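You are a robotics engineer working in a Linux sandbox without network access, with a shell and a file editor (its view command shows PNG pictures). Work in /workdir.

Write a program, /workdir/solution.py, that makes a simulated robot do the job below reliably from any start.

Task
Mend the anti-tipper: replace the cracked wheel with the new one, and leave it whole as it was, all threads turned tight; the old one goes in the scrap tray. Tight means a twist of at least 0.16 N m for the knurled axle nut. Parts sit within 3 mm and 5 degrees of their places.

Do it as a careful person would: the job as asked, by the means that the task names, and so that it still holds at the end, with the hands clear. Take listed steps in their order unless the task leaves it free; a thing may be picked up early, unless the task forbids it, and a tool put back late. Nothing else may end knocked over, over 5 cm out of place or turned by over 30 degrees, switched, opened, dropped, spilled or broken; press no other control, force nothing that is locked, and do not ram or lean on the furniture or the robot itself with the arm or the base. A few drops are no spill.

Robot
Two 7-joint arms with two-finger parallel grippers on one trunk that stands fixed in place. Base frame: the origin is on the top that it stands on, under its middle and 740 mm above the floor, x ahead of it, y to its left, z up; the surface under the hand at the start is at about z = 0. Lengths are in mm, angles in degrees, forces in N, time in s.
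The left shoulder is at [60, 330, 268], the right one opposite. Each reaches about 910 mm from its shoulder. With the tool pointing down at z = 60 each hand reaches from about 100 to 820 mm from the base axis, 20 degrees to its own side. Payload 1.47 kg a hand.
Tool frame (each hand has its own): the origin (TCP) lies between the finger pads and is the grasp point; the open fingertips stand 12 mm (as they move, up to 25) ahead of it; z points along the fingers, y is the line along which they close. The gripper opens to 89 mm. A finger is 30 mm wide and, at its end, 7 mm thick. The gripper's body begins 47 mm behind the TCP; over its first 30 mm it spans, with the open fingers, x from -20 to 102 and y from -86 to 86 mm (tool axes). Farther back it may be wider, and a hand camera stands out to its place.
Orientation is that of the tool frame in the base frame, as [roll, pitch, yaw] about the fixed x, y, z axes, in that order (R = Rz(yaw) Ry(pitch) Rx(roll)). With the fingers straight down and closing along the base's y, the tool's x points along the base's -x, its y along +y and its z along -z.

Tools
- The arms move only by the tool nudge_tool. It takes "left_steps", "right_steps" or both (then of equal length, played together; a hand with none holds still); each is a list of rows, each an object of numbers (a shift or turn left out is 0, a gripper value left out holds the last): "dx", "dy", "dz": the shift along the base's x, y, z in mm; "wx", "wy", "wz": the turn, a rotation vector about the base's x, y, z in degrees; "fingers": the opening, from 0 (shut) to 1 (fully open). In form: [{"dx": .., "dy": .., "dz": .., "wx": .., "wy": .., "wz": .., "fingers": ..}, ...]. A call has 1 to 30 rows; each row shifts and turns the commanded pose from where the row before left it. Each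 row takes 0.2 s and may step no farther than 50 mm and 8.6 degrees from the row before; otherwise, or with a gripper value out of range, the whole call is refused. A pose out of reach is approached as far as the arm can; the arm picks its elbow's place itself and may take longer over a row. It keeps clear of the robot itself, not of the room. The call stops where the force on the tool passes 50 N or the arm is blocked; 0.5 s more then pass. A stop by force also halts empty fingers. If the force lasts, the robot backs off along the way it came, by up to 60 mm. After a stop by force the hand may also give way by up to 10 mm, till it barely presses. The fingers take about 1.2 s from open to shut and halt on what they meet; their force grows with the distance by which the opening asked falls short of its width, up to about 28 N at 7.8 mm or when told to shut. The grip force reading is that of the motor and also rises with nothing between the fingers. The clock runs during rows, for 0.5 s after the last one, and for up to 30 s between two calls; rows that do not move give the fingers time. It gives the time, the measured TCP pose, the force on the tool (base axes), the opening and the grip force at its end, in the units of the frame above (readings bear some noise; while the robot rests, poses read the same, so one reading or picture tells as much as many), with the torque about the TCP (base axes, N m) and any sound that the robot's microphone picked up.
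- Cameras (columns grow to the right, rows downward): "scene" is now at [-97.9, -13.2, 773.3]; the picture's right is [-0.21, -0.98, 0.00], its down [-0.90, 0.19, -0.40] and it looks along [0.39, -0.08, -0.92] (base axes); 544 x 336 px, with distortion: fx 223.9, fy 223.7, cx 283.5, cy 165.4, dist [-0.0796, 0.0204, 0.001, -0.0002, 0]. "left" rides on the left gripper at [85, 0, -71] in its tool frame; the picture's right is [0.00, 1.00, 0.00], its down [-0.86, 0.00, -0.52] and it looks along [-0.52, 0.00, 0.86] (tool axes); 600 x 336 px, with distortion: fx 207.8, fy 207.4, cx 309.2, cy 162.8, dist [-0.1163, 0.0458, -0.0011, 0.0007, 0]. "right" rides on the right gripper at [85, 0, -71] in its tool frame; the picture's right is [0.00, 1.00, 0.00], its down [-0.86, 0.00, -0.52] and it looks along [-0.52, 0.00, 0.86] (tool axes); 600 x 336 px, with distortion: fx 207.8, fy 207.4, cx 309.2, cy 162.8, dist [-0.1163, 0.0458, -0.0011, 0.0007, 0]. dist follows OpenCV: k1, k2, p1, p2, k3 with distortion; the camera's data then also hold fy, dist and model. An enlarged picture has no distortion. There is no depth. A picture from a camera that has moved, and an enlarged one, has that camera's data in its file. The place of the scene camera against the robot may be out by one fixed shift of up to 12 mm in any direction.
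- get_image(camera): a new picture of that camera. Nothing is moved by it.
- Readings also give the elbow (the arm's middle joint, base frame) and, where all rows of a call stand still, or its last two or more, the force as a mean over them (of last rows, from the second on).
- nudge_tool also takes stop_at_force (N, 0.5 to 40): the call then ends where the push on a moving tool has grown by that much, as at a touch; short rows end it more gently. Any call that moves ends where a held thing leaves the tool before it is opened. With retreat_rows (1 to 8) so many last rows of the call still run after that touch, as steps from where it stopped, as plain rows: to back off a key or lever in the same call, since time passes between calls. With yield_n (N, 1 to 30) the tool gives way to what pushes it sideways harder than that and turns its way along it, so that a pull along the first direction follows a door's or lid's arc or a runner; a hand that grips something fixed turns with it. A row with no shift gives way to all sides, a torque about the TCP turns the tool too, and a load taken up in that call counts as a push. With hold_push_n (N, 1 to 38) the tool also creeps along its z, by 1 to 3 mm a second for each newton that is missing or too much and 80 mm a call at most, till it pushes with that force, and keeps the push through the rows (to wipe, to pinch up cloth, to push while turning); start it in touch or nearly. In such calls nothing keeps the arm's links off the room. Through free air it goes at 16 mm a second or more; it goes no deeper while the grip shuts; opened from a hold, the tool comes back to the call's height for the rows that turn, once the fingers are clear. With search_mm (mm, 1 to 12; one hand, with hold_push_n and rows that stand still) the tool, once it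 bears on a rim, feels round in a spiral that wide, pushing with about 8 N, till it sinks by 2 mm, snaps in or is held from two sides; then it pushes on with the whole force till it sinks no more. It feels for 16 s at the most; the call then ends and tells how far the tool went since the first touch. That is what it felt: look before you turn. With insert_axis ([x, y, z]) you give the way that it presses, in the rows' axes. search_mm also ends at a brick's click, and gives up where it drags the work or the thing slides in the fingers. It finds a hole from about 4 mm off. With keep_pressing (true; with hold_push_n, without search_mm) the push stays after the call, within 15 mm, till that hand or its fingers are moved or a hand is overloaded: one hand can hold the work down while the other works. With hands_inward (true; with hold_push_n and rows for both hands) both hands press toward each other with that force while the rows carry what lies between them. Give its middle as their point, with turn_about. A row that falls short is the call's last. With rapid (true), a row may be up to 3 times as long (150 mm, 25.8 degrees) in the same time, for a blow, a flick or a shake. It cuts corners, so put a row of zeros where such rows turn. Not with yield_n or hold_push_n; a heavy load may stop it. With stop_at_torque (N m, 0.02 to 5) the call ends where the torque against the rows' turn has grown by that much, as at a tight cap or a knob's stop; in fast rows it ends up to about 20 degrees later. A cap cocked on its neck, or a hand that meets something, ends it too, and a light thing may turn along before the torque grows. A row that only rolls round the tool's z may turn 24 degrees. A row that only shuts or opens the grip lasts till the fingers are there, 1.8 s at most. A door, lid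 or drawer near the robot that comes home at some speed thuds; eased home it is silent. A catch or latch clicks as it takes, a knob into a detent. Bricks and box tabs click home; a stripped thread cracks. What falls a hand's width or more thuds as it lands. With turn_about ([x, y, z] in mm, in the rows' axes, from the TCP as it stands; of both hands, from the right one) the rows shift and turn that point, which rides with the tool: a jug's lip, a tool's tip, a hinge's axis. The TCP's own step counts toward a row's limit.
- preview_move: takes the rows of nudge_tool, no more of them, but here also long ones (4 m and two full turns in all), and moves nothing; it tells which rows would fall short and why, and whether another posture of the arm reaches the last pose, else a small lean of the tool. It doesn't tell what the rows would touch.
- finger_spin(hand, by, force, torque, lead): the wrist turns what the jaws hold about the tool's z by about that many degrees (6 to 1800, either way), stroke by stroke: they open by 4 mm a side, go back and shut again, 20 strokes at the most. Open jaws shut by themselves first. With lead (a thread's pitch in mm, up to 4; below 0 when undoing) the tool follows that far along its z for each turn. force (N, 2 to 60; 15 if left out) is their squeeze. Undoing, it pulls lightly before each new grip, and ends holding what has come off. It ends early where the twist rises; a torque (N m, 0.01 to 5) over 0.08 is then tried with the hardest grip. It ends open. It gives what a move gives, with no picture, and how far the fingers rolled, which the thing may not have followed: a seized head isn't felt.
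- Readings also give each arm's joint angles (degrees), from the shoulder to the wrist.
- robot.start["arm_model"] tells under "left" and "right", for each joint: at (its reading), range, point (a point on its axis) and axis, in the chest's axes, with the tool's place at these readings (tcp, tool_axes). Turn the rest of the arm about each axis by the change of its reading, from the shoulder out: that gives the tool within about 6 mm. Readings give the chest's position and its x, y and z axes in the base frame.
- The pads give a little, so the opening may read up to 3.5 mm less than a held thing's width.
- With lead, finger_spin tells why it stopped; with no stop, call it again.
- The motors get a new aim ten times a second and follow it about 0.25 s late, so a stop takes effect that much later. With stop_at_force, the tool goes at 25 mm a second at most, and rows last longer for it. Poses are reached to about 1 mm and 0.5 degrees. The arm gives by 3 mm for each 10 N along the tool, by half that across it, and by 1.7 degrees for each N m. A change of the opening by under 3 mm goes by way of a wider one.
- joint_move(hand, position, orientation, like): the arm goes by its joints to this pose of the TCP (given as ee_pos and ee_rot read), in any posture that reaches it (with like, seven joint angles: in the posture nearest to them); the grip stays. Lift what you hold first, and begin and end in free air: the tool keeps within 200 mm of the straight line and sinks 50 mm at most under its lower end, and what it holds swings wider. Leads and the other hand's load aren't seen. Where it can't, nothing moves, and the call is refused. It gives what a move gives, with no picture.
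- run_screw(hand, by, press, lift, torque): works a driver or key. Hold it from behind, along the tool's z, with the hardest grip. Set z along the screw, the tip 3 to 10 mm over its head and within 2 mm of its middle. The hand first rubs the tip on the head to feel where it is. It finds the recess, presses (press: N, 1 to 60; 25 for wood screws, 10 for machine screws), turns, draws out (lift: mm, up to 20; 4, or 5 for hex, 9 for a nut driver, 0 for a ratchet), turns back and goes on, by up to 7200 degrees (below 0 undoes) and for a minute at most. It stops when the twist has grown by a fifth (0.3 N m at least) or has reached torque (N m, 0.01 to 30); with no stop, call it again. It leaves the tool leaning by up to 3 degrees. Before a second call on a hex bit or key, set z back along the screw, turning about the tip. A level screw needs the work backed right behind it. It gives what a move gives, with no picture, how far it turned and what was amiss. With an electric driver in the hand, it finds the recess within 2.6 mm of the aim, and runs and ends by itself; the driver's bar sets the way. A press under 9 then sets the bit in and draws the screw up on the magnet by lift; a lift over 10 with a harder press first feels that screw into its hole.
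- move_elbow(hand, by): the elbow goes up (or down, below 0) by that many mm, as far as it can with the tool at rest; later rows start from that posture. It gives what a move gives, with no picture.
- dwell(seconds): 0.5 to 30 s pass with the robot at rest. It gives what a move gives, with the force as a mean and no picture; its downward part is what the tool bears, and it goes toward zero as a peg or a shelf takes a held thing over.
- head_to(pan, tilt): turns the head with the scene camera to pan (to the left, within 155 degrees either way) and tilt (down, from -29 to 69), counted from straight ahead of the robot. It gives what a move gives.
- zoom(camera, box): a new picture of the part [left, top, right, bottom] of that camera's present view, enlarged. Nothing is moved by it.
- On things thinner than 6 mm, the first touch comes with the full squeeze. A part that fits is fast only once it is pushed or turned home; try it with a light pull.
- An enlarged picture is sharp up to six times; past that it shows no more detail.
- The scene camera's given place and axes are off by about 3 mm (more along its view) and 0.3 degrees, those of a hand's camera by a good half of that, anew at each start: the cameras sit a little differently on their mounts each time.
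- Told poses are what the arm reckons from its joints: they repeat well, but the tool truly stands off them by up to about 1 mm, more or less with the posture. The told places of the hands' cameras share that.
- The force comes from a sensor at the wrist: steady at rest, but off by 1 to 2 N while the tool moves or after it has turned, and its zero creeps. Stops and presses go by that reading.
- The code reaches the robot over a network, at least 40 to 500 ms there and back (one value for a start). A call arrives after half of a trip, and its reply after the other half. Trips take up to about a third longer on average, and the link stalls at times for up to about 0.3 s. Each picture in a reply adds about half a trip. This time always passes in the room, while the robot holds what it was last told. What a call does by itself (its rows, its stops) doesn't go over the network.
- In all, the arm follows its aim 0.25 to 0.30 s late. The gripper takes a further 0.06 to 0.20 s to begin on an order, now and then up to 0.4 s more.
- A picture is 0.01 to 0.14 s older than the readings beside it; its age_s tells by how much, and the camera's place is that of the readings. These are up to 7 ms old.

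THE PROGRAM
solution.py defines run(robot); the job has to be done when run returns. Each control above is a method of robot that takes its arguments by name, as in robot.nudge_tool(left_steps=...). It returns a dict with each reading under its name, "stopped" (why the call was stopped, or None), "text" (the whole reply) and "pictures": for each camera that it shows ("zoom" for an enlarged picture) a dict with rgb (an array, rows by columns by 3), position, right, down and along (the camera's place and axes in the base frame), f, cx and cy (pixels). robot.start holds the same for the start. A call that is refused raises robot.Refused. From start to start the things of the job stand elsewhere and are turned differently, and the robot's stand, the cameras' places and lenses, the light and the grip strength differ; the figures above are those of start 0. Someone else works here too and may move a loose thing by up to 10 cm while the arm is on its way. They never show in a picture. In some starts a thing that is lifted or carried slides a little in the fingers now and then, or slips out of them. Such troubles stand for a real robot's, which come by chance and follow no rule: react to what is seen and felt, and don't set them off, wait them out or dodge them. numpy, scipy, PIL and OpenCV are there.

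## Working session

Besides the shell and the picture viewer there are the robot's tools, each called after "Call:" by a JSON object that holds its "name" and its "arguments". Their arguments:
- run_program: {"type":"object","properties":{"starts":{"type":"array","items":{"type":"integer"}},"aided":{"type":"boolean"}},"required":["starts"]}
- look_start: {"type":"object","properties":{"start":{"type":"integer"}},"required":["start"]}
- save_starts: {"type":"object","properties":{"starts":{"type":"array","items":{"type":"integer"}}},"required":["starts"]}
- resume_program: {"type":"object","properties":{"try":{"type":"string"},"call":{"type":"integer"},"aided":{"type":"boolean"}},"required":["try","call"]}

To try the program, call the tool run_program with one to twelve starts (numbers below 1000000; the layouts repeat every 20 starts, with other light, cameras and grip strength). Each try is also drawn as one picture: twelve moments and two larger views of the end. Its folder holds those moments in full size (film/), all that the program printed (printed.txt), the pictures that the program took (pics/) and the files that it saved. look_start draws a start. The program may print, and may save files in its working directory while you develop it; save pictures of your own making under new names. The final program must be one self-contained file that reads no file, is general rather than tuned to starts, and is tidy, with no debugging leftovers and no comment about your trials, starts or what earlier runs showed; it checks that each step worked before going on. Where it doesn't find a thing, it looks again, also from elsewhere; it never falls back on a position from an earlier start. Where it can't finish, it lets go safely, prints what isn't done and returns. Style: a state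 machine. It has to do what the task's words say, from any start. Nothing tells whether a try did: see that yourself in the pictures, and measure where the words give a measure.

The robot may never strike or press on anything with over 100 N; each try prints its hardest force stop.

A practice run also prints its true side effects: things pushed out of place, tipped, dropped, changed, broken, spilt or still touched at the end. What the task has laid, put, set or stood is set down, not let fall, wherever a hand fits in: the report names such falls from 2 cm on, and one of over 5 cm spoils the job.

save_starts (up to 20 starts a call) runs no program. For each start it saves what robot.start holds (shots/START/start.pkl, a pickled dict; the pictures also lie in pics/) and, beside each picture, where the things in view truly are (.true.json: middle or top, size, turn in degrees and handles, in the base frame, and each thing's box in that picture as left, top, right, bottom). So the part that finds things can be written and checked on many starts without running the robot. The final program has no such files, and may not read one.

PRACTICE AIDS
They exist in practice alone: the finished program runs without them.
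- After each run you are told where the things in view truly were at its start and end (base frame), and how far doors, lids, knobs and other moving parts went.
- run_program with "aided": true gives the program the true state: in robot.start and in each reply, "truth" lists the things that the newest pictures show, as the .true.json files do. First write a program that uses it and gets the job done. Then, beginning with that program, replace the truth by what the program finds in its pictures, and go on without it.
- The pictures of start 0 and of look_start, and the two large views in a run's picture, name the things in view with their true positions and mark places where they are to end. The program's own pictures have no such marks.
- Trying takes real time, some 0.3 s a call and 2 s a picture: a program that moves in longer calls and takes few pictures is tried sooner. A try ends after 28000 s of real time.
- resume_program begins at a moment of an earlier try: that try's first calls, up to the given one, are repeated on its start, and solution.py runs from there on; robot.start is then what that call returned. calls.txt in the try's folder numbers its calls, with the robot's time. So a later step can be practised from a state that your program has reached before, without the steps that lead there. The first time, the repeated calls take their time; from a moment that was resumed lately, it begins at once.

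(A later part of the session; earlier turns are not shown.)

```bash
cd /workdir && sed -n 1,480p solution.py
```

```text
"""Replace the cracked wheel of the anti-tipper with the new one.

A state machine takes off the cap, the knurled nut and the cracked wheel, lays the wheel in the
scrap tray, and puts on the new wheel, the nut and the cap. Things are found roughly with the
scene camera and then closely with a hand's camera. Each state checks its own result, and is
tried again from a fresh look when something was moved, missed or dropped.

Lengths are in mm and angles in degrees. A pose is [x, y, z, roll, lean, heading]: with the three
angles at zero the fingers point down and the hand's camera is on the +x side of them; heading
turns the hand about the vertical, and lean tips the wrist toward the camera's side.
"""
from contextlib import contextmanager, suppress
from dataclasses import dataclass, replace
from enum import Enum
from functools import cache
from itertools import product
from typing import NamedTuple

import cv2
import numpy as np
from scipy.spatial.transform import Rotation

UP = np.array([0.0, 0.0, 1.0])
SPARE_OPENING = 15.0    # how much wider than a part the fingers open


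class Setback(Exception):
    """A step did not work out."""


# ---------------------------------------------------------------------------- the parts

class Body(NamedTuple):
    """A convex piece of a part, given by circles as (radius, height)."""
    outline: tuple      # the corners of its profile
    rims: tuple         # the circles that show on its faces


@dataclass(frozen=True)
class Part:
    """A round part; its heights are counted from its middle, along its axis."""
    name: str
    bodies: tuple       # from the bottom up
    rings: tuple        # (inner radius, outer radius, kind of colour) as it shows from above
    face: float         # height at which these rings lie
    seat: float         # height of its middle above the table when it is on the axle
    depth: float        # how far ahead of the TCP its middle is held
    push: float         # force that sets it on the axle, N
    tilts: tuple        # tilts at which it may come to rest

    @property
    def circles(self):
        return [circle for body in self.bodies for circle in body.outline + body.rims]

    @property
    def radius(self):
        return max(radius for radius, _ in self.circles)

    @property
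    def half(self):
        return max(height for _, height in self.circles)

    @property
    def opening(self):
        return 2 * self.radius + SPARE_OPENING

    def stand(self, tilt):
        """How high its middle is over its lowest point at this tilt."""
        cos, sin = np.cos(np.radians(tilt)), abs(np.sin(np.radians(tilt)))
        return max(radius * sin - height * cos for radius, height in self.circles)


def both_faces(circles):
    return tuple((radius, side * height) for radius, height in circles for side in (1, -1))


WHEEL = Body(both_faces(((28.8, 2.5), (28.4, 5.5), (27.4, 7.8), (25.4, 9.7), (22.5, 10.5), (19.3, 10.6))),
             both_faces(((19.3, 10.6), (9.7, 11.2))))
COLLAR = Body(((9.3, -7.0), (9.3, -3.9)), ((9.3, -7.0), (4.15, -6.6)))
KNURL = Body(((13.5, -2.9), (13.5, 7.0)), ((13.5, -2.9), (13.5, 7.0), (4.15, 6.8)))
DOME = Body(((8.9, -7.2), (8.9, 3.6), (7.1, 7.2)), ((7.1, 7.2), (8.9, -7.2), (4.0, -5.4)))

OLD_WHEEL = Part('cracked wheel', (WHEEL,), ((20, 26, 'brown'), (14, 17, 'dark'), (31, 35, 'not brown')),
                 face=11.0, seat=55.0, depth=14.0, push=6.0, tilts=(0, 30, 60, 90))
NEW_WHEEL = Part('new wheel', (WHEEL,), ((20, 25, 'pale'), (11, 17, 'dark'), (31, 35, 'not pale')),
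                 face=11.0, seat=55.0, depth=14.0, push=6.0, tilts=(0, 30, 60, 90))
NUT = Part('axle nut', (COLLAR, KNURL), ((5, 12, 'grey'), (16, 20, 'table')),
           face=7.0, seat=74.0, depth=20.0, push=6.0, tilts=(0, 90, 180))
CAP = Part('axle cap', (DOME,), ((0, 8, 'red'), (15, 20, 'not red')),
           face=0.0, seat=88.8, depth=20.0, push=14.0, tilts=(0, 90, 120, 180))

BAR_TOP, STUD_TOP = 44.0, 91.0
THREAD_LENGTH = 7.5             # how far above its seat the nut leaves the thread
PITCH = 1.25
TIGHT = 0.16                    # N m
TRAY_HALF = np.array([70.0, 55.0])
TRAY_FLOOR, TRAY_WALL, TRAY_RIM = 4.0, 4.0, 30.0


# ---------------------------------------------------------------------------- seeing

def ramp(value, low, high):
    return np.clip((value - low) / (high - low), 0, 1)


def turn_2d(angle):
    cos, sin = np.cos(np.radians(angle)), np.sin(np.radians(angle))
    return np.array([[cos, -sin], [sin, cos]])


def angle_between(a, b):
    return np.degrees(np.arccos(np.clip(np.dot(a, b), -1, 1)))


def square_grid(centre, half, cell):
    """The xy places of the cells of a square, indexed by x and then by y."""
    steps = np.arange(-round(half / cell), round(half / cell) + 1) * cell
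    return np.stack(np.meshgrid(steps + centre[0], steps + centre[1], indexing='ij'), -1)


def at_height(xy, z):
    xy = np.asarray(xy, float)[..., :2]
    return np.concatenate([xy, np.full(xy.shape[:-1] + (1,), float(z))], -1)


def in_line(eye, points, z):
    """Where the lines from `eye` through the points are at height z."""
    return eye + (points - eye) * (eye[2] - z) / (eye[2] - points[..., 2:])


def colour_planes(picture):
    """Brightness, red against green and blue against green, as logarithms."""
    logs = np.log(picture['rgb'].astype(np.float32) + 6)
    return np.dstack([logs.mean(2), logs[..., 0] - logs[..., 1], logs[..., 2] - logs[..., 1]])


def table_colour(picture):
    """The colour planes' values on the green table, or None if too little of it shows."""
    planes = cv2.blur(colour_planes(picture), (5, 5)).reshape(-1, 3)
    green = (planes[:, 1] + planes[:, 2] < -0.2) & (np.abs(planes[:, 1] - planes[:, 2]) < 0.4)
    return np.median(planes[green], 0) if green.mean() > 0.03 else None


class View:
    """A picture with its camera. Its colours are counted from those of the table."""

    def __init__(self, picture, table, shift):
        self.position = np.asarray(picture['position'], float) + shift
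        self.axes = np.array([picture['right'], picture['down'], picture['along']], float)
        self.focal = np.array([picture['f'], picture.get('fy', picture['f'])])
        self.middle = np.array([picture['cx'], picture['cy']])
        self.distortion = picture.get('dist', np.zeros(5))
        self.size = np.array(picture['rgb'].shape[1::-1])
        self.planes = cv2.GaussianBlur(colour_planes(picture), (0, 0), 0.8) - table

    def project(self, points):
        local = (np.asarray(points, float) - self.position) @ self.axes.T
        x, y = np.moveaxis(local[..., :2] / np.maximum(local[..., 2:], 1.0), -1, 0)
        k1, k2, p1, p2 = self.distortion[:4]
        square = x * x + y * y
        stretch = 1 + k1 * square + k2 * square ** 2
        bent = [x * stretch + 2 * p1 * x * y + p2 * (square + 2 * x * x),
                y * stretch + 2 * p2 * x * y + p1 * (square + 2 * y * y)]
        return np.stack(bent, -1) * self.focal + self.middle

    def pixels_per_mm(self, point):
        return self.focal[0] / max((point - self.position) @ self.axes[2], 1.0)

    def shows(self, pixels):
        return np.all((pixels >= 1) & (pixels <= self.size - 2), -1)

    def sample(self, pixels):
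        pixels = np.clip(pixels, -1, self.size).astype(np.float32)
        return cv2.remap(self.planes, pixels, None, cv2.INTER_LINEAR, borderMode=cv2.BORDER_REPLICATE)

    def kinds(self, grid, z):
        """How much each cell of a level grid at height z looks like each kind of colour, 0 to 1."""
        pixels = self.project(at_height(grid, z))
        shown = self.shows(pixels).astype(np.float32)
        cell = grid[1, 0, 0] - grid[0, 0, 0]
        planes = self.sample(pixels)
        light = planes[..., 0] - cv2.GaussianBlur(planes[..., 0], (0, 0), 10 / cell)
        red, blue = np.moveaxis(cv2.GaussianBlur(planes[..., 1:], (0, 0), 1 / cell), -1, 0)
        kinds = {'table': 1 - ramp(np.hypot(red, blue), 0.08, 0.14), 'red': ramp(red, 0.55, 0.85),
                 'dark': ramp(-light, 0.0, 0.2)}
        kinds['brown'] = ramp(red - blue, 0.2, 0.32) * (1 - kinds['red'])
        kinds['grey'] = ramp(red, 0.05, 0.12) * ramp(blue, -0.02, 0.05) * (1 - kinds['red'])
        kinds['pale'] = kinds['grey'] * (1 - kinds['brown']) * ramp(light, 0.0, 0.15)
        kinds.update({'not ' + name: 1 - share for name, share in kinds.items()})
        return {name: (share * shown).astype(np.float32) for name, share in kinds.items()}

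    def changes(self, earlier, grid, z):
        """How much each cell of a level millimetre grid differs from what an earlier view showed, 0 to 1."""
        points = at_height(grid, z)
        change = self.sample(self.project(points)) - earlier.sample(earlier.project(points))
        change[..., 0] = (change[..., 0] - cv2.GaussianBlur(change[..., 0], (0, 0), 15)) / 2
        return ramp(np.linalg.norm(cv2.GaussianBlur(change, (0, 0), 1.5), axis=-1), 0.05, 0.13)


def ring_mean(cells, inner, outer):
    """For each cell of a millimetre grid, the mean over a ring round it."""
    radius = np.linalg.norm(square_grid((0, 0), outer, 1.0), axis=-1)
    ring = ((radius >= inner) & (radius <= outer)).astype(np.float32)
    return cv2.filter2D(cells, -1, ring / ring.sum())


def spot(view, part, centre, half, height, earlier=()):
    """Scored places near `centre`, best first, that show the part's colours or a new thing of its size."""
    grid = square_grid(centre, half + 40, 1.0)
    kinds = view.kinds(grid, height + part.face)
    colours = [ring_mean(kinds[kind], inner, outer) for inner, outer, kind in part.rings]
    score = np.prod(colours, 0)
    for other in earlier:
        changed = view.changes(other, grid, height + part.face)
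        new = ring_mean(changed * kinds['not table'], 0, 0.8 * part.radius)
        alone = ring_mean(1 - changed, part.radius + 6, part.radius + 16) ** 2
        on_table = ramp(ring_mean(kinds['table'] + kinds['red'], 0, 50), 0.1, 0.35)
        score += new * alone * on_table * (0.5 + colours[0])
    peaks = (score > 0.15) & (score >= cv2.dilate(score, np.ones((25, 25))))
    peaks &= np.abs(grid - np.asarray(centre)[:2]).max(-1) <= half
    order = np.argsort(-score[peaks])
    return [(score[peaks][i], at_height(grid[peaks][i], height)) for i in order[:20]]


@dataclass
class Tray:
    centre: np.ndarray
    yaw: float

    def corners(self, margin):
        signs = np.array([[1, 1], [1, -1], [-1, -1], [-1, 1]])
        return self.centre + (signs * (TRAY_HALF + margin)) @ turn_2d(self.yaw).T

    def beyond(self, points):
        """How far points lie outside the tray's rim; below 0 inside it."""
        return (np.abs((points[..., :2] - self.centre) @ turn_2d(self.yaw)) - TRAY_HALF).max(-1)


def spot_tray(view, centre, half):
    """The red tray within `half` of `centre`, or None."""
    grid = square_grid(centre, half + 100, 2.0)
    low, high = view.kinds(grid, TRAY_FLOOR), view.kinds(grid, TRAY_RIM)
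    red = np.minimum(low['red'], high['red'])
    evidence = red - np.maximum(low['table'], high['table'])
    best, tray = 0.35, None
    for yaw in range(0, 180, 3):
        beyond = Tray(np.zeros(2), yaw).beyond(square_grid((0, 0), 100, 2.0))
        inside, around = (beyond <= 0).astype(np.float32), ((beyond > 0) & (beyond < 10)).astype(np.float32)
        score = (cv2.filter2D(evidence, -1, inside, borderType=cv2.BORDER_CONSTANT)
                 - cv2.filter2D(red, -1, around, borderType=cv2.BORDER_CONSTANT)) / inside.sum()
        if score.max() > best:
            best, tray = score.max(), Tray(grid[np.unravel_index(score.argmax(), score.shape)], yaw)
    return tray


@dataclass
class Place:
    """Where a part is: its middle and its axis; and how much of its edges a picture showed there."""
    centre: np.ndarray
    axis: np.ndarray
    match: float = 0.0      # the share of the edges that showed
    support: float = 0.0    # the length of those that showed, less that of those that did not

    @property
    def tilt(self):
        return angle_between(self.axis, UP)

    @property
    def bearing(self):
        """The direction toward which it tilts."""
        return np.degrees(np.arctan2(self.axis[1], self.axis[0]))

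    def is_near(self, other):
        return np.linalg.norm(self.centre - other.centre) < 8 and angle_between(self.axis, other.axis) < 12

    def circles(self, circles, count=72):
        """Points on circles round the axis, by circle and then by angle."""
        across = np.linalg.svd(self.axis[None])[2][1:]
        angles = np.linspace(0, 2 * np.pi, count, endpoint=False)
        spokes = np.column_stack([np.cos(angles), np.sin(angles)]) @ across
        return np.array([self.centre + radius * spokes + height * self.axis for radius, height in circles])


def silhouette(view, body, place):
    """The points of a body that make its outline in the view."""
    points = place.circles(body.outline).reshape(-1, 3)
    return points[cv2.convexHull(view.project(points).astype(np.float32), returnPoints=False).ravel()]


def edge_along(view, loop):
    """Points a millimetre apart along a closed loop, each with the loop's normal in the view."""
    loop = np.vstack([loop, loop[:1]])
    way = np.r_[0, np.cumsum(np.linalg.norm(np.diff(loop, axis=0), axis=1))]
    loop = np.column_stack([np.interp(np.arange(0, way[-1], 1.0), way, column) for column in loop.T])
    along = view.project(np.roll(loop, -1, 0)) - view.project(np.roll(loop, 1, 0))
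    along /= np.linalg.norm(along, axis=1, keepdims=True) + 1e-9
    return np.hstack([loop, along[:, ::-1] * [1, -1]])


def depth_within(view, hull, points):
    """How far within an outline the points show, in mm; below 0 outside it."""
    polygon = view.project(hull).astype(np.float32)
    depths = [cv2.pointPolygonTest(polygon, tuple(pixel), True) for pixel in view.project(points)]
    return np.array(depths) / view.pixels_per_mm(hull[0])


def visible_edges(view, stack, place):
    """Points on the edges that a stack of parts shows, and their normals in the view."""
    edges = np.empty((0, 5))
    for part in stack:
        own = Place(place.centre + (part.seat - stack[0].seat) * place.axis, place.axis)
        facing = (view.position - own.centre) @ own.axis / np.linalg.norm(view.position - own.centre)
        for body in part.bodies if facing > 0 else reversed(part.bodies):
            hull = silhouette(view, body, own)
            edges = np.vstack([edges[depth_within(view, hull, edges[:, :3]) < -0.3], edge_along(view, hull)])
            for rim in own.circles([rim for rim in body.rims if np.sign(rim[1]) * facing > 0.2]):
                rim = edge_along(view, rim)
                edges = np.vstack([edges, rim[depth_within(view, hull, rim[:, :3]) > 0.7]])
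    edges = edges[view.shows(view.project(edges[:, :3]))]
    return edges[:, :3], edges[:, 3:]


def contrast_at(view, pixels, normals, width):
    """The contrast across edge points (first index), each taken together with its neighbours."""
    across = normals[:, None] * width
    return np.linalg.norm(cv2.blur(view.sample(pixels + across) - view.sample(pixels - across), (1, 5)), axis=-1)


def best_shift(view, points, normals, reach):
    """The shift across the view, in mm, that lays the most points on edges."""
    scale = view.pixels_per_mm(points.mean(0))
    shifts = square_grid((0, 0), reach, reach / 16).reshape(-1, 2)
    contrast = contrast_at(view, view.project(points)[:, None] + shifts * scale, normals, max(1.0, scale * reach / 20))
    return shifts[np.tanh(contrast / 0.15).mean(0).argmax()]


def nearest_edges(view, points, normals, reach):
    """For each point, the way along its normal to the plainest edge within reach, and how that edge stands out."""
    offsets = np.linspace(-max(reach, 1.6), max(reach, 1.6), 61)
    scale = view.pixels_per_mm(points.mean(0))
    line = view.project(points)[:, None] + normals[:, None] * offsets[:, None] * scale
    contrast = contrast_at(view, line, normals, max(1.0, 0.3 * scale))
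    best = np.argmax(contrast * (1 - 0.7 * (offsets / reach) ** 2) * (np.abs(offsets) <= reach), 1)
    return offsets[best], contrast[np.arange(len(best)), best] - np.percentile(contrast, 30, axis=1)


def fit(view, stack, guess, slack, frame=np.eye(3)):
    """Move a stack of parts (lowest first) from a guess till its edges lie on those in the view.

    `slack` tells how sure the guess is: mm along, and degrees about, the three axes of `frame`.
    """
    slack = np.r_[slack[:3], np.radians(slack[3:])]
    change, place = np.zeros(6), guess
    for reach in (None, 3, 2.5, 2, 1.5, 1, 1, 0.7, 0.7):
        points, normals = visible_edges(view, stack, place)
        if len(points) < 20:
            return Place(guess.centre, guess.axis)
        if reach:
            offsets, contrast = nearest_edges(view, points, normals, reach)
        else:
            shift = best_shift(view, points, normals, max(10, 0.6 * stack[0].radius))
            offsets, contrast, reach = normals @ shift, 1.0, 3
        pixels, scale = view.project(points), view.pixels_per_mm(points.mean(0))
        slope = np.column_stack([((view.project(points + unit) - pixels) * normals).sum(1) for unit in np.eye(3)])
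        slope = np.hstack([slope @ frame, np.cross(points - place.centre, slope) @ frame]) / scale
        step = np.zeros(6)
        for spread in (reach, reach / 2, reach / 3, reach / 4):
            weight = ramp(contrast, 0.03, 0.25) / (1 + ((offsets - slope @ step) / spread) ** 2) ** 2 / reach ** 2
            step = np.linalg.solve(slope.T @ (weight[:, None] * slope) + np.diag(slack ** -2.0),
                                   slope.T @ (weight * offsets) - change / slack ** 2)
        change += step
        place = Place(guess.centre + frame @ change[:3], Rotation.from_rotvec(frame @ change[3:]).apply(guess.axis))
    offsets, contrast = nearest_edges(view, *visible_edges(view, stack, place), 1.6)
    shown = (np.abs(offsets) < 0.5) & (contrast > 0.045)
    place.match, place.support = shown.mean(), shown.sum() - (~shown).sum()
    return place


def fit_resting(view, part, point, floor, propped=False):
    """The best fit of a part where the view shows `point`: at rest on a floor, or propped on something there."""
    tilts, slack = part.tilts, (8, 8, 0.5, 5, 5, 20)
    if propped:
        tilts, slack, floor = range(0, max(tilts) + 1, 30), (8, 8, 10, 15, 15, 20), floor + part.half
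    places = []
    for tilt in tilts:
        centre = in_line(view.position, point, floor + part.stand(tilt))
        for bearing in range(0, 360, 20) if 0 < tilt < 180 else [0]:
            axis = Rotation.from_euler('yz', [tilt, bearing], degrees=True).apply(UP)
            places.append(fit(view, [part], Place(centre, axis), slack))
    best = max(places, key=lambda place: place.support)
    if min(best.tilt, 180 - best.tilt) < 6:
        best.axis = np.sign(best.axis[2]) * UP
    if best.tilt > 90 and 180 not in part.tilts:
        best.axis = -best.axis
    return best


class Room:
    """How much room there is round the things on the table.

    Known things count with their own shapes. Whatever else hides the table from the scene camera
    counts as CLUTTER_TOP high, and as taller where a broad patch hides both a point and the table
    under it, till a hand's camera sees the table through that place.
    """
    CLUTTER_TOP = 70.0
    LEVELS = np.array([0, 15, 30, 45, 60, CLUTTER_TOP + 1, 100, 130, 170])
    CELL = 3.0

    def __init__(self, axle, tray, mounted):
        self.axle, self.tray, self.mounted = axle, tray, mounted
        self.lying = {}
        self.grid = square_grid((200, 0), 480, self.CELL)
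        self.solid = self.distances = None

    def map(self, view):
        """Take the clutter from the scene camera's view."""
        def shadow(points):
            on_table = in_line(view.position, points, 0)[..., :2]
            return ((on_table - self.grid[0, 0]) / self.CELL)[..., ::-1].astype(np.float32)
        clutter = (view.kinds(self.grid, 0)['table'] < 0.5).astype(np.uint8)
        known = [Place(at_height(centre, 0), UP).circles([(radius + 5, bottom), (radius + 5, top)])
                 for centre, radius, bottom, top in self.drums()]
        known += [np.array([at_height(self.tray.corners(9), z) for z in (0, TRAY_RIM)])] if self.tray else []
        for points in known:
            cv2.fillConvexPoly(clutter, cv2.convexHull(shadow(points.reshape(-1, 3)).astype(np.int32)), 0)
        clutter = cv2.morphologyEx(clutter, cv2.MORPH_OPEN, np.ones((3, 3), np.uint8))
        self.solid = np.array([cv2.remap(clutter, shadow(at_height(self.grid, z)), None, cv2.INTER_NEAREST,
                                         borderValue=1) for z in self.LEVELS])
        for cells in self.solid[np.argmax(self.LEVELS > self.CLUTTER_TOP):]:
            cells[:] = cv2.morphologyEx(cells & clutter, cv2.MORPH_OPEN, np.ones((11, 11), np.uint8))
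        self.measure()

    def measure(self):
        """For each level, how far each cell is from the clutter that stands at least that high."""
        taken = np.maximum.accumulate(self.solid[::-1])[::-1]
        self.distances = self.CELL * np.array([cv2.distanceTransform(1 - cells, cv2.DIST_L2, 3)
                                               - cv2.distanceTransform(cells, cv2.DIST_L2, 3) for cells in taken])

    def carve(self, view):
        """Clear the places through which a hand's camera sees the table."""
        for z, cells in zip(self.LEVELS, self.solid):
            cells[cv2.blur(view.kinds(self.grid, z)['table'], (2, 2)) > 0.8] = 0
        self.measure()

    def enter(self, part, place):
        self.lying[part] = place
        self.solid[:, np.linalg.norm(self.grid - place.centre[:2], axis=-1) < part.radius + 4] = 0
        self.measure()

    def drums(self, but=None):
        """The axle and the parts, but for one, as upright drums: middle, radius, bottom and top."""
        drums = [(self.axle, 16, 0, BAR_TOP), (self.axle, 5, BAR_TOP, STUD_TOP)]
        drums += [(self.axle, part.radius, part.seat - part.half, part.seat + part.half) for part in self.mounted]
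        return drums + [(place.centre[:2], part.radius, 0, place.centre[2] + part.stand(place.tilt))
                        for part, place in self.lying.items() if part is not but]

    def clearance(self, points, part=None, centre=None):
        """Each point's distance from the nearest thing, leaving out a part at `centre` and what is under it."""
        level = np.clip(np.searchsorted(self.LEVELS, points[..., 2], 'right') - 1, 0, None)
        cell = np.clip(np.round((points[..., :2] - self.grid[0, 0]) / self.CELL), 0, len(self.grid) - 1).astype(int)
        clear = self.distances[level, cell[..., 0], cell[..., 1]]
        for middle, radius, _, top in self.drums(but=part):
            if part is None or np.linalg.norm(middle - centre[:2]) > (radius if top < centre[2] else 8):
                aside = np.linalg.norm(points[..., :2] - middle, axis=-1) - radius
                clear = np.minimum(clear, np.maximum(aside, points[..., 2] - top))
        if self.tray:
            aside = np.abs(self.tray.beyond(points) + TRAY_WALL / 2) - TRAY_WALL / 2
            clear = np.minimum(clear, np.maximum(aside, points[..., 2] - TRAY_RIM))
        return clear

    def floor(self, part, centre):
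        """The height of what is under the part's middle: a wheel, the tray or the table."""
        tops = [top for middle, radius, _, top in self.drums(but=part)
                if radius > part.radius and top < centre[2] and np.linalg.norm(middle - centre[:2]) < radius - 2]
        return max([*tops, TRAY_FLOOR if self.tray and self.tray.beyond(centre) < 0 else 0.0])

    def landing(self, part, eye, point):
        """Where the part's middle is if, seen from `eye`, it rests in line with `point`."""
        for floor in sorted([top for *_, top in self.drums(but=part)] + [TRAY_FLOOR], reverse=True):
            centre = in_line(eye, point, floor + part.half)
```

Call:
{"name": "run_program", "arguments": {"starts": [120,121,122,123,124,125,126,127,128,129,130,131]}}

```text
start 120: the program ran to its end; ended at 835 s after 309 calls; force stops 0; side effects: none; picture: runs/049_start120/film.png
truly, at the start (base frame, mm): new wheel middle [271.0, -8.0, 11.0], turned 129.0 degrees; knurled axle nut middle [250.0, -100.0, 74.0], turned -90.0 degrees; axle cap middle [250.0, -100.0, 89.0], turned -90.0 degrees; cracked wheel middle [250.0, -100.0, 55.0], turned -90.0 degrees; scrap tray top [233.0, 183.0, 4.0], turned -69.0 degrees; wheel leaflet middle [518.0, -142.0, 133.0], turned -82.0 degrees; marker pen middle [435.0, -490.0, 9.0], turned -82.0 degrees; masking tape middle [540.0, -440.0, 13.0], turned -90.0 degrees; scrap tray middle [233.0, 183.0, 15.0], turned -69.0 degrees; angle bracket middle [435.0, 220.0, 30.0], turned -65.0 degrees; tape measure middle [670.0, -430.0, 33.0], turned -70.0 degrees; safety goggles middle [540.0, 230.0, 37.0], turned -96.0 degrees
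truly, at the end (base frame, mm): new wheel middle [250.0, -100.0, 55.0], turned 139.0 degrees; knurled axle nut middle [250.0, -100.0, 74.0], turned 90.0 degrees; axle cap middle [250.0, -100.0, 89.0], turned -75.0 degrees; cracked wheel middle [232.0, 184.0, 15.0], turned -90.0 degrees; scrap tray top [233.0, 184.0, 4.0], turned -69.0 degrees; sanding block middle [430.0, 370.0, 15.0], turned -78.0 degrees; glue bottle middle [530.0, 400.0, 88.0], turned -80.0 degrees; angle bracket middle [435.0, 220.0, 30.0], turned -65.0 degrees; marker pen middle [435.0, -490.0, 9.0], turned -82.0 degrees; scrap tray middle [233.0, 184.0, 15.0], turned -69.0 degrees; safety goggles middle [540.0, 230.0, 37.0], turned -96.0 degrees; wheel leaflet middle [518.0, -142.0, 133.0], turned -82.0 degrees; masking tape middle [540.0, -440.0, 13.0], turned -90.0 degrees; nail brush middle [430.0, -640.0, 17.0], turned -100.0 degrees
The nut is tight: 0.37 N m.
The anti-tipper is mended.

start 121: the program ran to its end; ended at 824 s after 292 calls; force stops 0; side effects: none; picture: runs/049_start121/film.png
truly, at the start (base frame, mm): new wheel middle [76.0, -117.0, 11.0], turned 59.0 degrees; knurled axle nut middle [200.0, -100.0, 74.0], turned -90.0 degrees; axle cap middle [200.0, -100.0, 89.0], turned -90.0 degrees; cracked wheel middle [200.0, -100.0, 55.0], turned -90.0 degrees; scrap tray top [163.0, 34.0, 4.0], turned -8.0 degrees; wheel leaflet middle [506.0, -122.0, 133.0], turned -78.0 degrees; marker pen middle [385.0, -490.0, 9.0], turned -82.0 degrees; nail brush middle [380.0, -640.0, 17.0], turned -100.0 degrees; masking tape middle [490.0, -440.0, 13.0], turned -90.0 degrees; spring clamp middle [502.0, -609.0, 12.0], turned -85.0 degrees; oil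 can middle [600.0, -609.0, 93.0], turned -75.0 degrees; scrap tray middle [163.0, 34.0, 15.0], turned -8.0 degrees; tape measure middle [620.0, -430.0, 33.0], turned -70.0 degrees; safety goggles middle [490.0, 230.0, 37.0], turned -96.0 degrees; angle bracket middle [385.0, 220.0, 30.0], turned -65.0 degrees; box of wood screws middle [615.0, 220.0, 26.0], turned -85.0 degrees
truly, at the end (base frame, mm): new wheel middle [200.0, -100.0, 55.0], turned -1.0 degrees; knurled axle nut middle [200.0, -100.0, 74.0], turned -88.0 degrees; axle cap middle [200.0, -100.0, 89.0], turned -90.0 degrees; cracked wheel middle [162.0, 37.0, 15.0], turned -90.0 degrees; scrap tray top [163.0, 34.0, 4.0], turned -8.0 degrees; glue bottle middle [480.0, 400.0, 88.0], turned -80.0 degrees; sanding block middle [380.0, 370.0, 15.0], turned -78.0 degrees; angle bracket middle [385.0, 220.0, 30.0], turned -65.0 degrees; safety goggles middle [490.0, 230.0, 37.0], turned -96.0 degrees; marker pen middle [385.0, -490.0, 9.0], turned -82.0 degrees; masking tape middle [490.0, -440.0, 13.0], turned -90.0 degrees; wheel leaflet middle [506.0, -122.0, 133.0], turned -78.0 degrees; nail brush middle [380.0, -640.0, 17.0], turned -100.0 degrees; duct tape middle [600.0, 380.0, 24.0], turned -90.0 degrees
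The nut is tight: 0.38 N m.
The anti-tipper is mended.

start 122: the program ran to its end; ended at 766 s after 292 calls; force stops 0; side effects: none; picture: runs/049_start122/film.png
truly, at the start (base frame, mm): new wheel middle [237.0, -29.0, 11.0], turned -54.0 degrees; knurled axle nut middle [250.0, -100.0, 74.0], turned -90.0 degrees; axle cap middle [250.0, -100.0, 89.0], turned -90.0 degrees; cracked wheel middle [250.0, -100.0, 55.0], turned -90.0 degrees; scrap tray top [147.0, 138.0, 4.0], turned -65.0 degrees; wheel leaflet middle [529.0, -95.0, 133.0], turned -93.0 degrees; marker pen middle [435.0, -490.0, 9.0], turned -82.0 degrees; scrap tray middle [147.0, 138.0, 15.0], turned -65.0 degrees; masking tape middle [540.0, -440.0, 13.0], turned -90.0 degrees; angle bracket middle [435.0, 220.0, 30.0], turned -65.0 degrees; safety goggles middle [540.0, 230.0, 37.0], turned -96.0 degrees
truly, at the end (base frame, mm): new wheel middle [250.0, -100.0, 55.0], turned -84.0 degrees; knurled axle nut middle [250.0, -100.0, 74.0], turned 90.0 degrees; axle cap middle [250.0, -100.0, 89.0], turned -90.0 degrees; cracked wheel middle [146.0, 137.0, 15.0], turned -90.0 degrees; scrap tray top [147.0, 138.0, 4.0], turned -65.0 degrees; sanding block middle [430.0, 370.0, 15.0], turned -78.0 degrees; glue bottle middle [530.0, 400.0, 88.0], turned -80.0 degrees; angle bracket middle [435.0, 220.0, 30.0], turned -65.0 degrees; marker pen middle [435.0, -490.0, 9.0], turned -82.0 degrees; safety goggles middle [540.0, 230.0, 37.0], turned -96.0 degrees; masking tape middle [540.0, -440.0, 13.0], turned -90.0 degrees; scrap tray middle [147.0, 138.0, 15.0], turned -65.0 degrees; wheel leaflet middle [529.0, -95.0, 133.0], turned -93.0 degrees
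The nut is tight: 0.39 N m.
The anti-tipper is mended.

start 123: the program ran to its end; ended at 793 s after 310 calls; force stops 0; side effects: none; picture: runs/049_start123/film.png
truly, at the start (base frame, mm): new wheel middle [128.0, -51.0, 11.0], turned 126.0 degrees; knurled axle nut middle [250.0, -100.0, 74.0], turned -90.0 degrees; axle cap middle [250.0, -100.0, 89.0], turned -90.0 degrees; cracked wheel middle [250.0, -100.0, 55.0], turned -90.0 degrees; scrap tray top [294.0, 137.0, 4.0], turned -95.0 degrees; wheel leaflet middle [494.0, -125.0, 133.0], turned -91.0 degrees; scrap tray middle [294.0, 137.0, 15.0], turned -95.0 degrees; angle bracket middle [435.0, 220.0, 30.0], turned -65.0 degrees; safety goggles middle [540.0, 230.0, 37.0], turned -96.0 degrees; marker pen middle [435.0, -490.0, 9.0], turned -82.0 degrees; masking tape middle [540.0, -440.0, 13.0], turned -90.0 degrees; nail brush middle [430.0, -640.0, 17.0], turned -100.0 degrees; tape measure middle [670.0, -430.0, 33.0], turned -70.0 degrees; spring clamp middle [552.0, -609.0, 12.0], turned -85.0 degrees; sanding block middle [430.0, 370.0, 15.0], turned -78.0 degrees; box of wood screws middle [665.0, 220.0, 26.0], turned -85.0 degrees
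truly, at the end (base frame, mm): new wheel middle [250.0, -100.0, 55.0], turned 51.0 degrees; knurled axle nut middle [250.0, -100.0, 74.0], turned 106.0 degrees; axle cap middle [250.0, -100.0, 89.0], turned -90.0 degrees; cracked wheel middle [295.0, 138.0, 15.0], turned -103.0 degrees; scrap tray top [295.0, 137.0, 4.0], turned -95.0 degrees; sanding block middle [430.0, 370.0, 15.0], turned -78.0 degrees; glue bottle middle [530.0, 400.0, 88.0], turned -80.0 degrees; angle bracket middle [435.0, 220.0, 30.0], turned -65.0 degrees; marker pen middle [435.0, -490.0, 9.0], turned -82.0 degrees; safety goggles middle [540.0, 230.0, 37.0], turned -96.0 degrees; wheel leaflet middle [494.0, -125.0, 133.0], turned -91.0 degrees; scrap tray middle [295.0, 137.0, 15.0], turned -95.0 degrees; masking tape middle [540.0, -440.0, 13.0], turned -90.0 degrees
While trying to lay the cracked wheel in the scrap tray: the cracked wheel has left the fingers.
The nut is tight: 0.44 N m.
The anti-tipper is mended.

start 124: the program ran to its end; ended at 912 s after 326 calls; force stops 0; side effects: none; picture: runs/049_start124/film.png
truly, at the start (base frame, mm): new wheel middle [79.0, 227.0, 11.0], turned 95.0 degrees; knurled axle nut middle [150.0, 50.0, 74.0], turned -90.0 degrees; axle cap middle [150.0, 50.0, 89.0], turned -90.0 degrees; cracked wheel middle [150.0, 50.0, 55.0], turned -90.0 degrees; scrap tray top [219.0, 83.0, 4.0], turned 109.0 degrees; wheel leaflet middle [445.0, 4.0, 133.0], turned -92.0 degrees; safety goggles middle [440.0, 380.0, 37.0], turned -96.0 degrees; angle bracket middle [335.0, 370.0, 30.0], turned -65.0 degrees; glue bottle middle [430.0, 550.0, 88.0], turned -80.0 degrees; sanding block middle [330.0, 520.0, 15.0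], turned -78.0 degrees; box of wood screws middle [565.0, 370.0, 26.0], turned -85.0 degrees; duct tape middle [550.0, 530.0, 24.0], turned -90.0 degrees; tape measure middle [570.0, -280.0, 33.0], turned -70.0 degrees; masking tape middle [440.0, -290.0, 13.0], turned -90.0 degrees; scrap tray middle [219.0, 83.0, 15.0], turned 109.0 degrees
truly, at the end (base frame, mm): new wheel middle [150.0, 50.0, 55.0], turned 16.0 degrees; knurled axle nut middle [150.0, 50.0, 74.0], turned 91.0 degrees; axle cap middle [150.0, 50.0, 89.0], turned -45.0 degrees; cracked wheel middle [220.0, 84.0, 15.0], turned -105.0 degrees; scrap tray top [219.0, 83.0, 4.0], turned 109.0 degrees; safety goggles middle [440.0, 380.0, 37.0], turned -96.0 degrees; angle bracket middle [335.0, 370.0, 30.0], turned -65.0 degrees; marker pen middle [335.0, -340.0, 9.0], turned -82.0 degrees; nail brush middle [330.0, -490.0, 17.0], turned -100.0 degrees; glue bottle middle [430.0, 550.0, 88.0], turned -80.0 degrees; sanding block middle [330.0, 520.0, 15.0], turned -78.0 degrees; masking tape middle [440.0, -290.0, 13.0], turned -90.0 degrees; spring clamp middle [452.0, -459.0, 12.0], turned -85.0 degrees; oil can middle [550.0, -460.0, 93.0], turned -75.0 degrees; tape measure middle [570.0, -280.0, 33.0], turned -70.0 degrees; box of wood screws middle [565.0, 370.0, 26.0], turned -85.0 degrees
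The nut is tight: 0.36 N m.
The anti-tipper is mended.

start 125: the program ran to its end; ended at 854 s after 323 calls; force stops 0; side effects: none; picture: runs/049_start125/film.png
truly, at the start (base frame, mm): new wheel middle [249.0, 162.0, 11.0], turned 97.0 degrees; knurled axle nut middle [200.0, 50.0, 74.0], turned -90.0 degrees; axle cap middle [200.0, 50.0, 89.0], turned -90.0 degrees; cracked wheel middle [200.0, 50.0, 55.0], turned -90.0 degrees; scrap tray top [44.0, 179.0, 4.0], turned 19.0 degrees; wheel leaflet middle [453.0, 42.0, 133.0], turned -89.0 degrees; safety goggles middle [490.0, 380.0, 37.0], turned -96.0 degrees; glue bottle middle [480.0, 550.0, 88.0], turned -80.0 degrees; angle bracket middle [385.0, 370.0, 30.0], turned -65.0 degrees; sanding block middle [380.0, 520.0, 15.0], turned -78.0 degrees; box of wood screws middle [615.0, 370.0, 26.0], turned -85.0 degrees; duct tape middle [600.0, 530.0, 24.0], turned -90.0 degrees; masking tape middle [490.0, -290.0, 13.0], turned -90.0 degrees; marker pen middle [385.0, -340.0, 9.0], turned -82.0 degrees; tape measure middle [620.0, -280.0, 33.0], turned -70.0 degrees
truly, at the end (base frame, mm): new wheel middle [200.0, 50.0, 55.0], turned 67.0 degrees; knurled axle nut middle [200.0, 50.0, 74.0], turned 90.0 degrees; axle cap middle [200.0, 50.0, 89.0], turned 75.0 degrees; cracked wheel middle [42.0, 183.0, 15.0], turned 165.0 degrees; scrap tray top [44.0, 179.0, 4.0], turned 19.0 degrees; angle bracket middle [385.0, 370.0, 30.0], turned -65.0 degrees; safety goggles middle [490.0, 380.0, 37.0], turned -96.0 degrees; marker pen middle [385.0, -340.0, 9.0], turned -82.0 degrees; nail brush middle [380.0, -490.0, 17.0], turned -100.0 degrees; sanding block middle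 [380.0, 520.0, 15.0], turned -78.0 degrees; glue bottle middle [480.0, 550.0, 88.0], turned -80.0 degrees; masking tape middle [490.0, -290.0, 13.0], turned -90.0 degrees; spring clamp middle [502.0, -459.0, 12.0], turned -85.0 degrees; wheel leaflet middle [453.0, 42.0, 133.0], turned -89.0 degrees; oil can middle [600.0, -459.0, 93.0], turned -75.0 degrees
The nut is tight: 0.30 N m.
The anti-tipper is mended.

start 126: the program ran to its end; ended at 834 s after 296 calls; force stops 0; side effects: none; picture: runs/049_start126/film.png
truly, at the start (base frame, mm): new wheel middle [158.0, 3.0, 11.0], turned -43.0 degrees; knurled axle nut middle [250.0, -50.0, 74.0], turned -90.0 degrees; axle cap middle [250.0, -50.0, 89.0], turned -90.0 degrees; cracked wheel middle [250.0, -50.0, 55.0], turned -90.0 degrees; scrap tray top [276.0, 232.0, 4.0], turned -78.0 degrees; wheel leaflet middle [482.0, -70.0, 133.0], turned -88.0 degrees; scrap tray middle [276.0, 232.0, 15.0], turned -78.0 degrees; angle bracket middle [435.0, 270.0, 30.0], turned -65.0 degrees; safety goggles middle [540.0, 280.0, 37.0], turned -96.0 degrees
truly, at the end (base frame, mm): new wheel middle [250.0, -50.0, 55.0], turned -119.0 degrees; knurled axle nut middle [250.0, -50.0, 74.0], turned -14.0 degrees; axle cap middle [250.0, -50.0, 91.0], turned -129.0 degrees; cracked wheel middle [277.0, 233.0, 15.0], turned -90.0 degrees; scrap tray top [277.0, 233.0, 4.0], turned -78.0 degrees; sanding block middle [430.0, 420.0, 15.0], turned -78.0 degrees; scrap tray middle [277.0, 233.0, 15.0], turned -78.0 degrees; angle bracket middle [435.0, 270.0, 30.0], turned -65.0 degrees; marker pen middle [435.0, -440.0, 9.0], turned -82.0 degrees; glue bottle middle [530.0, 450.0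, 88.0], turned -80.0 degrees; safety goggles middle [540.0, 280.0, 37.0], turned -96.0 degrees; masking tape middle [540.0, -390.0, 13.0], turned -90.0 degrees; nail brush middle [430.0, -590.0, 17.0], turned -100.0 degrees; wheel leaflet middle [482.0, -70.0, 133.0], turned -88.0 degrees
The nut is tight: 0.29 N m.
The anti-tipper is mended.

start 127: the program ran to its end; ended at 965 s after 294 calls; force stops 0; side effects: none; picture: runs/049_start127/film.png
truly, at the start (base frame, mm): new wheel middle [298.0, -177.0, 11.0], turned -142.0 degrees; knurled axle nut middle [200.0, -100.0, 74.0], turned -90.0 degrees; axle cap middle [200.0, -100.0, 89.0], turned -90.0 degrees; cracked wheel middle [200.0, -100.0, 55.0], turned -90.0 degrees; scrap tray top [169.0, 59.0, 4.0], turned -73.0 degrees; wheel leaflet middle [480.0, -140.0, 133.0], turned -92.0 degrees; safety goggles middle [490.0, 230.0, 37.0], turned -96.0 degrees; marker pen middle [385.0, -490.0, 9.0], turned -82.0 degrees; nail brush middle [380.0, -640.0, 17.0], turned -100.0 degrees; box of wood screws middle [615.0, 220.0, 26.0], turned -85.0 degrees; angle bracket middle [385.0, 220.0, 30.0], turned -65.0 degrees; masking tape middle [490.0, -440.0, 13.0], turned -90.0 degrees; spring clamp middle [502.0, -609.0, 12.0], turned -85.0 degrees; oil can middle [600.0, -609.0, 93.0], turned -75.0 degrees
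truly, at the end (base frame, mm): new wheel middle [200.0, -100.0, 55.0], turned 143.0 degrees; knurled axle nut middle [200.0, -100.0, 74.0], turned -128.0 degrees; axle cap middle [200.0, -100.0, 89.0], turned -75.0 degrees; cracked wheel middle [168.0, 61.0, 15.0], turned -90.0 degrees; scrap tray top [169.0, 59.0, 4.0], turned -73.0 degrees; glue bottle middle [480.0, 400.0, 88.0], turned -80.0 degrees; sanding block middle [380.0, 370.0, 15.0], turned -78.0 degrees; angle bracket middle [385.0, 220.0, 30.0], turned -65.0 degrees; safety goggles middle [490.0, 230.0, 37.0], turned -96.0 degrees; marker pen middle [385.0, -490.0, 9.0], turned -82.0 degrees; wheel leaflet middle [480.0, -140.0, 133.0], turned -92.0 degrees; masking tape middle [490.0, -440.0, 13.0], turned -90.0 degrees; nail brush middle [380.0, -640.0, 17.0], turned -100.0 degrees; duct tape middle [600.0, 380.0, 24.0], turned -90.0 degrees
The nut is tight: 0.25 N m.
The anti-tipper is mended.

start 128: the program ran to its end; ended at 835 s after 296 calls; force stops 0; side effects: none; picture: runs/049_start128/film.png
truly, at the start (base frame, mm): new wheel middle [180.0, -31.0, 11.0], turned -61.0 degrees; knurled axle nut middle [250.0, 0.0, 74.0], turned -90.0 degrees; axle cap middle [250.0, 0.0, 89.0], turned -90.0 degrees; cracked wheel middle [250.0, 0.0, 55.0], turned -90.0 degrees; scrap tray top [272.0, 276.0, 4.0], turned -79.0 degrees; safety goggles middle [540.0, 330.0, 37.0], turned -96.0 degrees; angle bracket middle [435.0, 320.0, 30.0], turned -65.0 degrees; wheel leaflet middle [583.0, -51.0, 133.0], turned -94.0 degrees; scrap tray middle [272.0, 276.0, 15.0], turned -79.0 degrees; box of wood screws middle [665.0, 320.0, 26.0], turned -85.0 degrees; sanding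 block middle [430.0, 470.0, 15.0], turned -78.0 degrees; glue bottle middle [530.0, 500.0, 88.0], turned -80.0 degrees; masking tape middle [540.0, -340.0, 13.0], turned -90.0 degrees; marker pen middle [435.0, -390.0, 9.0], turned -82.0 degrees
truly, at the end (base frame, mm): new wheel middle [250.0, 0.0, 55.0], turned -120.0 degrees; knurled axle nut middle [250.0, 0.0, 74.0], turned 122.0 degrees; axle cap middle [250.0, 0.0, 89.0], turned -90.0 degrees; cracked wheel middle [272.0, 276.0, 15.0], turned -105.0 degrees; scrap tray top [272.0, 276.0, 4.0], turned -79.0 degrees; scrap tray middle [272.0, 276.0, 15.0], turned -79.0 degrees; angle bracket middle [435.0, 320.0, 30.0], turned -65.0 degrees; marker pen middle [435.0, -390.0, 9.0], turned -82.0 degrees; sanding block middle [430.0, 470.0, 15.0], turned -78.0 degrees; safety goggles middle [540.0, 330.0, 37.0], turned -96.0 degrees; glue bottle middle [530.0, 500.0, 88.0], turned -80.0 degrees; nail brush middle [430.0, -540.0, 17.0], turned -100.0 degrees; masking tape middle [540.0, -340.0, 13.0], turned -90.0 degrees; spring clamp middle [552.0, -509.0, 12.0], turned -85.0 degrees
The nut is tight: 0.37 N m.
The anti-tipper is mended.

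start 129: the program ran to its end; ended at 802 s after 303 calls; force stops 0; side effects: none; picture: runs/049_start129/film.png
truly, at the start (base frame, mm): new wheel middle [247.0, 115.0, 11.0], turned 51.0 degrees; knurled axle nut middle [200.0, 50.0, 74.0], turned -90.0 degrees; axle cap middle [200.0, 50.0, 89.0], turned -90.0 degrees; cracked wheel middle [200.0, 50.0, 55.0], turned -90.0 degrees; scrap tray top [32.0, 146.0, 4.0], turned 87.0 degrees; wheel leaflet middle [540.0, -1.0, 133.0], turned -94.0 degrees; safety goggles middle [490.0, 380.0, 37.0], turned -96.0 degrees; angle bracket middle [385.0, 370.0, 30.0], turned -65.0 degrees; masking tape middle [490.0, -290.0, 13.0], turned -90.0 degrees; marker pen middle [385.0, -340.0, 9.0], turned -82.0 degrees; glue bottle middle [480.0, 550.0, 88.0], turned -80.0 degrees; tape measure middle [620.0, -280.0, 33.0], turned -70.0 degrees; sanding block middle [380.0, 520.0, 15.0], turned -78.0 degrees; box of wood screws middle [615.0, 370.0, 26.0], turned -85.0 degrees
truly, at the end (base frame, mm): new wheel middle [200.0, 50.0, 55.0], turned -9.0 degrees; knurled axle nut middle [200.0, 50.0, 74.0], turned 87.0 degrees; axle cap middle [200.0, 50.0, 89.0], turned -90.0 degrees; cracked wheel middle [32.0, 127.0, 15.0], turned 15.0 degrees; scrap tray top [32.0, 146.0, 4.0], turned 87.0 degrees; angle bracket middle [385.0, 370.0, 30.0], turned -65.0 degrees; marker pen middle [385.0, -340.0, 9.0], turned -82.0 degrees; safety goggles middle [490.0, 380.0, 37.0], turned -96.0 degrees; nail brush middle [380.0, -490.0, 17.0], turned -100.0 degrees; sanding block middle [380.0, 520.0, 15.0], turned -78.0 degrees; glue bottle middle [480.0, 550.0, 88.0], turned -80.0 degrees; masking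 tape middle [490.0, -290.0, 13.0], turned -90.0 degrees; spring clamp middle [502.0, -459.0, 12.0], turned -85.0 degrees; oil can middle [600.0, -459.0, 93.0], turned -75.0 degrees
The nut is tight: 0.37 N m.
The anti-tipper is mended.

start 130: the program ran to its end; ended at 752 s after 292 calls; force stops 0; side effects: none; picture: runs/049_start130/film.png
truly, at the start (base frame, mm): new wheel middle [119.0, 0.0, 11.0], turned 27.0 degrees; knurled axle nut middle [150.0, -100.0, 74.0], turned -90.0 degrees; axle cap middle [150.0, -100.0, 89.0], turned -90.0 degrees; cracked wheel middle [150.0, -100.0, 55.0], turned -90.0 degrees; scrap tray top [85.0, 162.0, 4.0], turned -109.0 degrees; wheel leaflet middle [436.0, -152.0, 133.0], turned -87.0 degrees; masking tape middle [440.0, -440.0, 13.0], turned -90.0 degrees; marker pen middle [335.0, -490.0, 9.0], turned -82.0 degrees; tape measure middle [570.0, -430.0, 33.0], turned -70.0 degrees; spring clamp middle [452.0, -609.0, 12.0], turned -85.0 degrees; oil can middle [550.0, -610.0, 93.0], turned -75.0 degrees; nail brush middle [330.0, -640.0, 17.0], turned -100.0 degrees; safety goggles middle [440.0, 230.0, 37.0], turned -96.0 degrees; box of wood screws middle [565.0, 220.0, 26.0], turned -85.0 degrees; angle bracket middle [335.0, 220.0, 30.0], turned -65.0 degrees
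truly, at the end (base frame, mm): new wheel middle [150.0, -100.0, 55.0], turned 102.0 degrees; knurled axle nut middle [150.0, -100.0, 74.0], turned -91.0 degrees; axle cap middle [150.0, -100.0, 89.0], turned -135.0 degrees; cracked wheel middle [85.0, 162.0, 15.0], turned -150.0 degrees; scrap tray top [85.0, 162.0, 4.0], turned -109.0 degrees; glue bottle middle [430.0, 400.0, 88.0], turned -80.0 degrees; sanding block middle [330.0, 370.0, 15.0], turned -78.0 degrees; safety goggles middle [440.0, 230.0, 37.0], turned -96.0 degrees; angle bracket middle [335.0, 220.0, 30.0], turned -65.0 degrees; wheel leaflet middle [436.0, -152.0, 133.0], turned -87.0 degrees; marker pen middle [335.0, -490.0, 9.0], turned -82.0 degrees; masking tape middle [440.0, -440.0, 13.0], turned -90.0 degrees; duct tape middle [550.0, 380.0, 24.0], turned -90.0 degrees; tape measure middle [570.0, -430.0, 33.0], turned -70.0 degrees; nail brush middle [330.0, -640.0, 17.0], turned -100.0 degrees; spring clamp middle [452.0, -609.0, 12.0], turned -85.0 degrees
The nut is tight: 0.38 N m.
The anti-tipper is mended.

start 131: the program ran to its end; ended at 871 s after 312 calls; force stops 0; side effects: none; picture: runs/049_start131/film.png
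truly, at the start (base frame, mm): new wheel middle [245.0, -29.0, 11.0], turned 65.0 degrees; knurled axle nut middle [200.0, 0.0, 74.0], turned -90.0 degrees; axle cap middle [200.0, 0.0, 89.0], turned -90.0 degrees; cracked wheel middle [200.0, 0.0, 55.0], turned -90.0 degrees; scrap tray top [214.0, 253.0, 4.0], turned -96.0 degrees; wheel leaflet middle [457.0, -27.0, 133.0], turned -76.0 degrees; safety goggles middle [490.0, 330.0, 37.0], turned -96.0 degrees; angle bracket middle [385.0, 320.0, 30.0], turned -65.0 degrees; scrap tray middle [214.0, 253.0, 15.0], turned -96.0 degrees; masking tape middle [490.0, -340.0, 13.0], turned -90.0 degrees; marker pen middle [385.0, -390.0, 9.0], turned -82.0 degrees; tape measure middle [620.0, -330.0, 33.0], turned -70.0 degrees
truly, at the end (base frame, mm): new wheel middle [200.0, 0.0, 55.0], turned 80.0 degrees; knurled axle nut middle [200.0, 0.0, 74.0], turned 33.0 degrees; axle cap middle [200.0, 0.0, 89.0], turned -31.0 degrees; cracked wheel middle [214.0, 252.0, 15.0], turned -90.0 degrees; scrap tray top [214.0, 253.0, 4.0], turned -96.0 degrees; angle bracket middle [385.0, 320.0, 30.0], turned -65.0 degrees; safety goggles middle [490.0, 330.0, 37.0], turned -96.0 degrees; marker pen middle [385.0, -390.0, 9.0], turned -82.0 degrees; sanding block middle [380.0, 470.0, 15.0], turned -78.0 degrees; glue bottle middle [480.0, 500.0, 88.0], turned -80.0 degrees; scrap tray middle [214.0, 253.0, 15.0], turned -96.0 degrees; nail brush middle [380.0, -540.0, 17.0], turned -100.0 degrees; masking tape middle [490.0, -340.0, 13.0], turned -90.0 degrees; spring clamp middle [502.0, -509.0, 12.0], turned -85.0 degrees
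The nut is tight: 0.39 N m.
The anti-tipper is mended.
```

```bash
cd /workdir && ls runs/049_start126 runs/049_start126/film && tail -45 runs/049_start126/calls.txt | cut -c1-260; cat runs/049_start126/printed.txt
```

```text
runs/049_start126:
calls.txt
film
film.png
pics
printed.txt
solution.py

runs/049_start126/film:
00_0s.png
01_13s.png
02_41s.png
03_54s.png
04_77s.png
05_99s.png
06_346s.png
07_418s.png
08_495s.png
09_565s.png
10_762s.png
11_834s.png
252 777.8 s preview_move
253 780.2 s nudge_tool
254 781.3 s nudge_tool
255 782.6 s nudge_tool
256 782.7 s get_image
257 783.2 s zoom
258 785.5 s preview_move
259 786.4 s nudge_tool
260 787.3 s nudge_tool
261 787.4 s get_image
262 787.8 s zoom
263 789.2 s preview_move
264 790.1 s nudge_tool
265 794.4 s nudge_tool
266 794.5 s get_image
267 794.7 s zoom
268 796.5 s nudge_tool
269 797.8 s nudge_tool
270 803.1 s nudge_tool
271 803.3 s preview_move
272 805.0 s nudge_tool
273 805.8 s nudge_tool
274 806.0 s get_image
275 806.2 s zoom
276 807.5 s nudge_tool
277 810.1 s nudge_tool
278 813.4 s nudge_tool
279 814.6 s nudge_tool
280 814.8 s get_image
281 815.0 s zoom
282 817.2 s nudge_tool
283 817.3 s preview_move
284 818.4 s nudge_tool
285 821.1 s nudge_tool
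286 821.2 s get_image
287 821.4 s zoom
288 824.1 s preview_move
289 827.2 s nudge_tool
290 828.2 s nudge_tool
291 829.9 s nudge_tool
292 830.1 s get_image
293 830.3 s zoom
294 830.7 s preview_move
295 831.8 s nudge_tool
296 834.2 s nudge_tool
The nut is tight: 0.29 N m.
The anti-tipper is mended.
```

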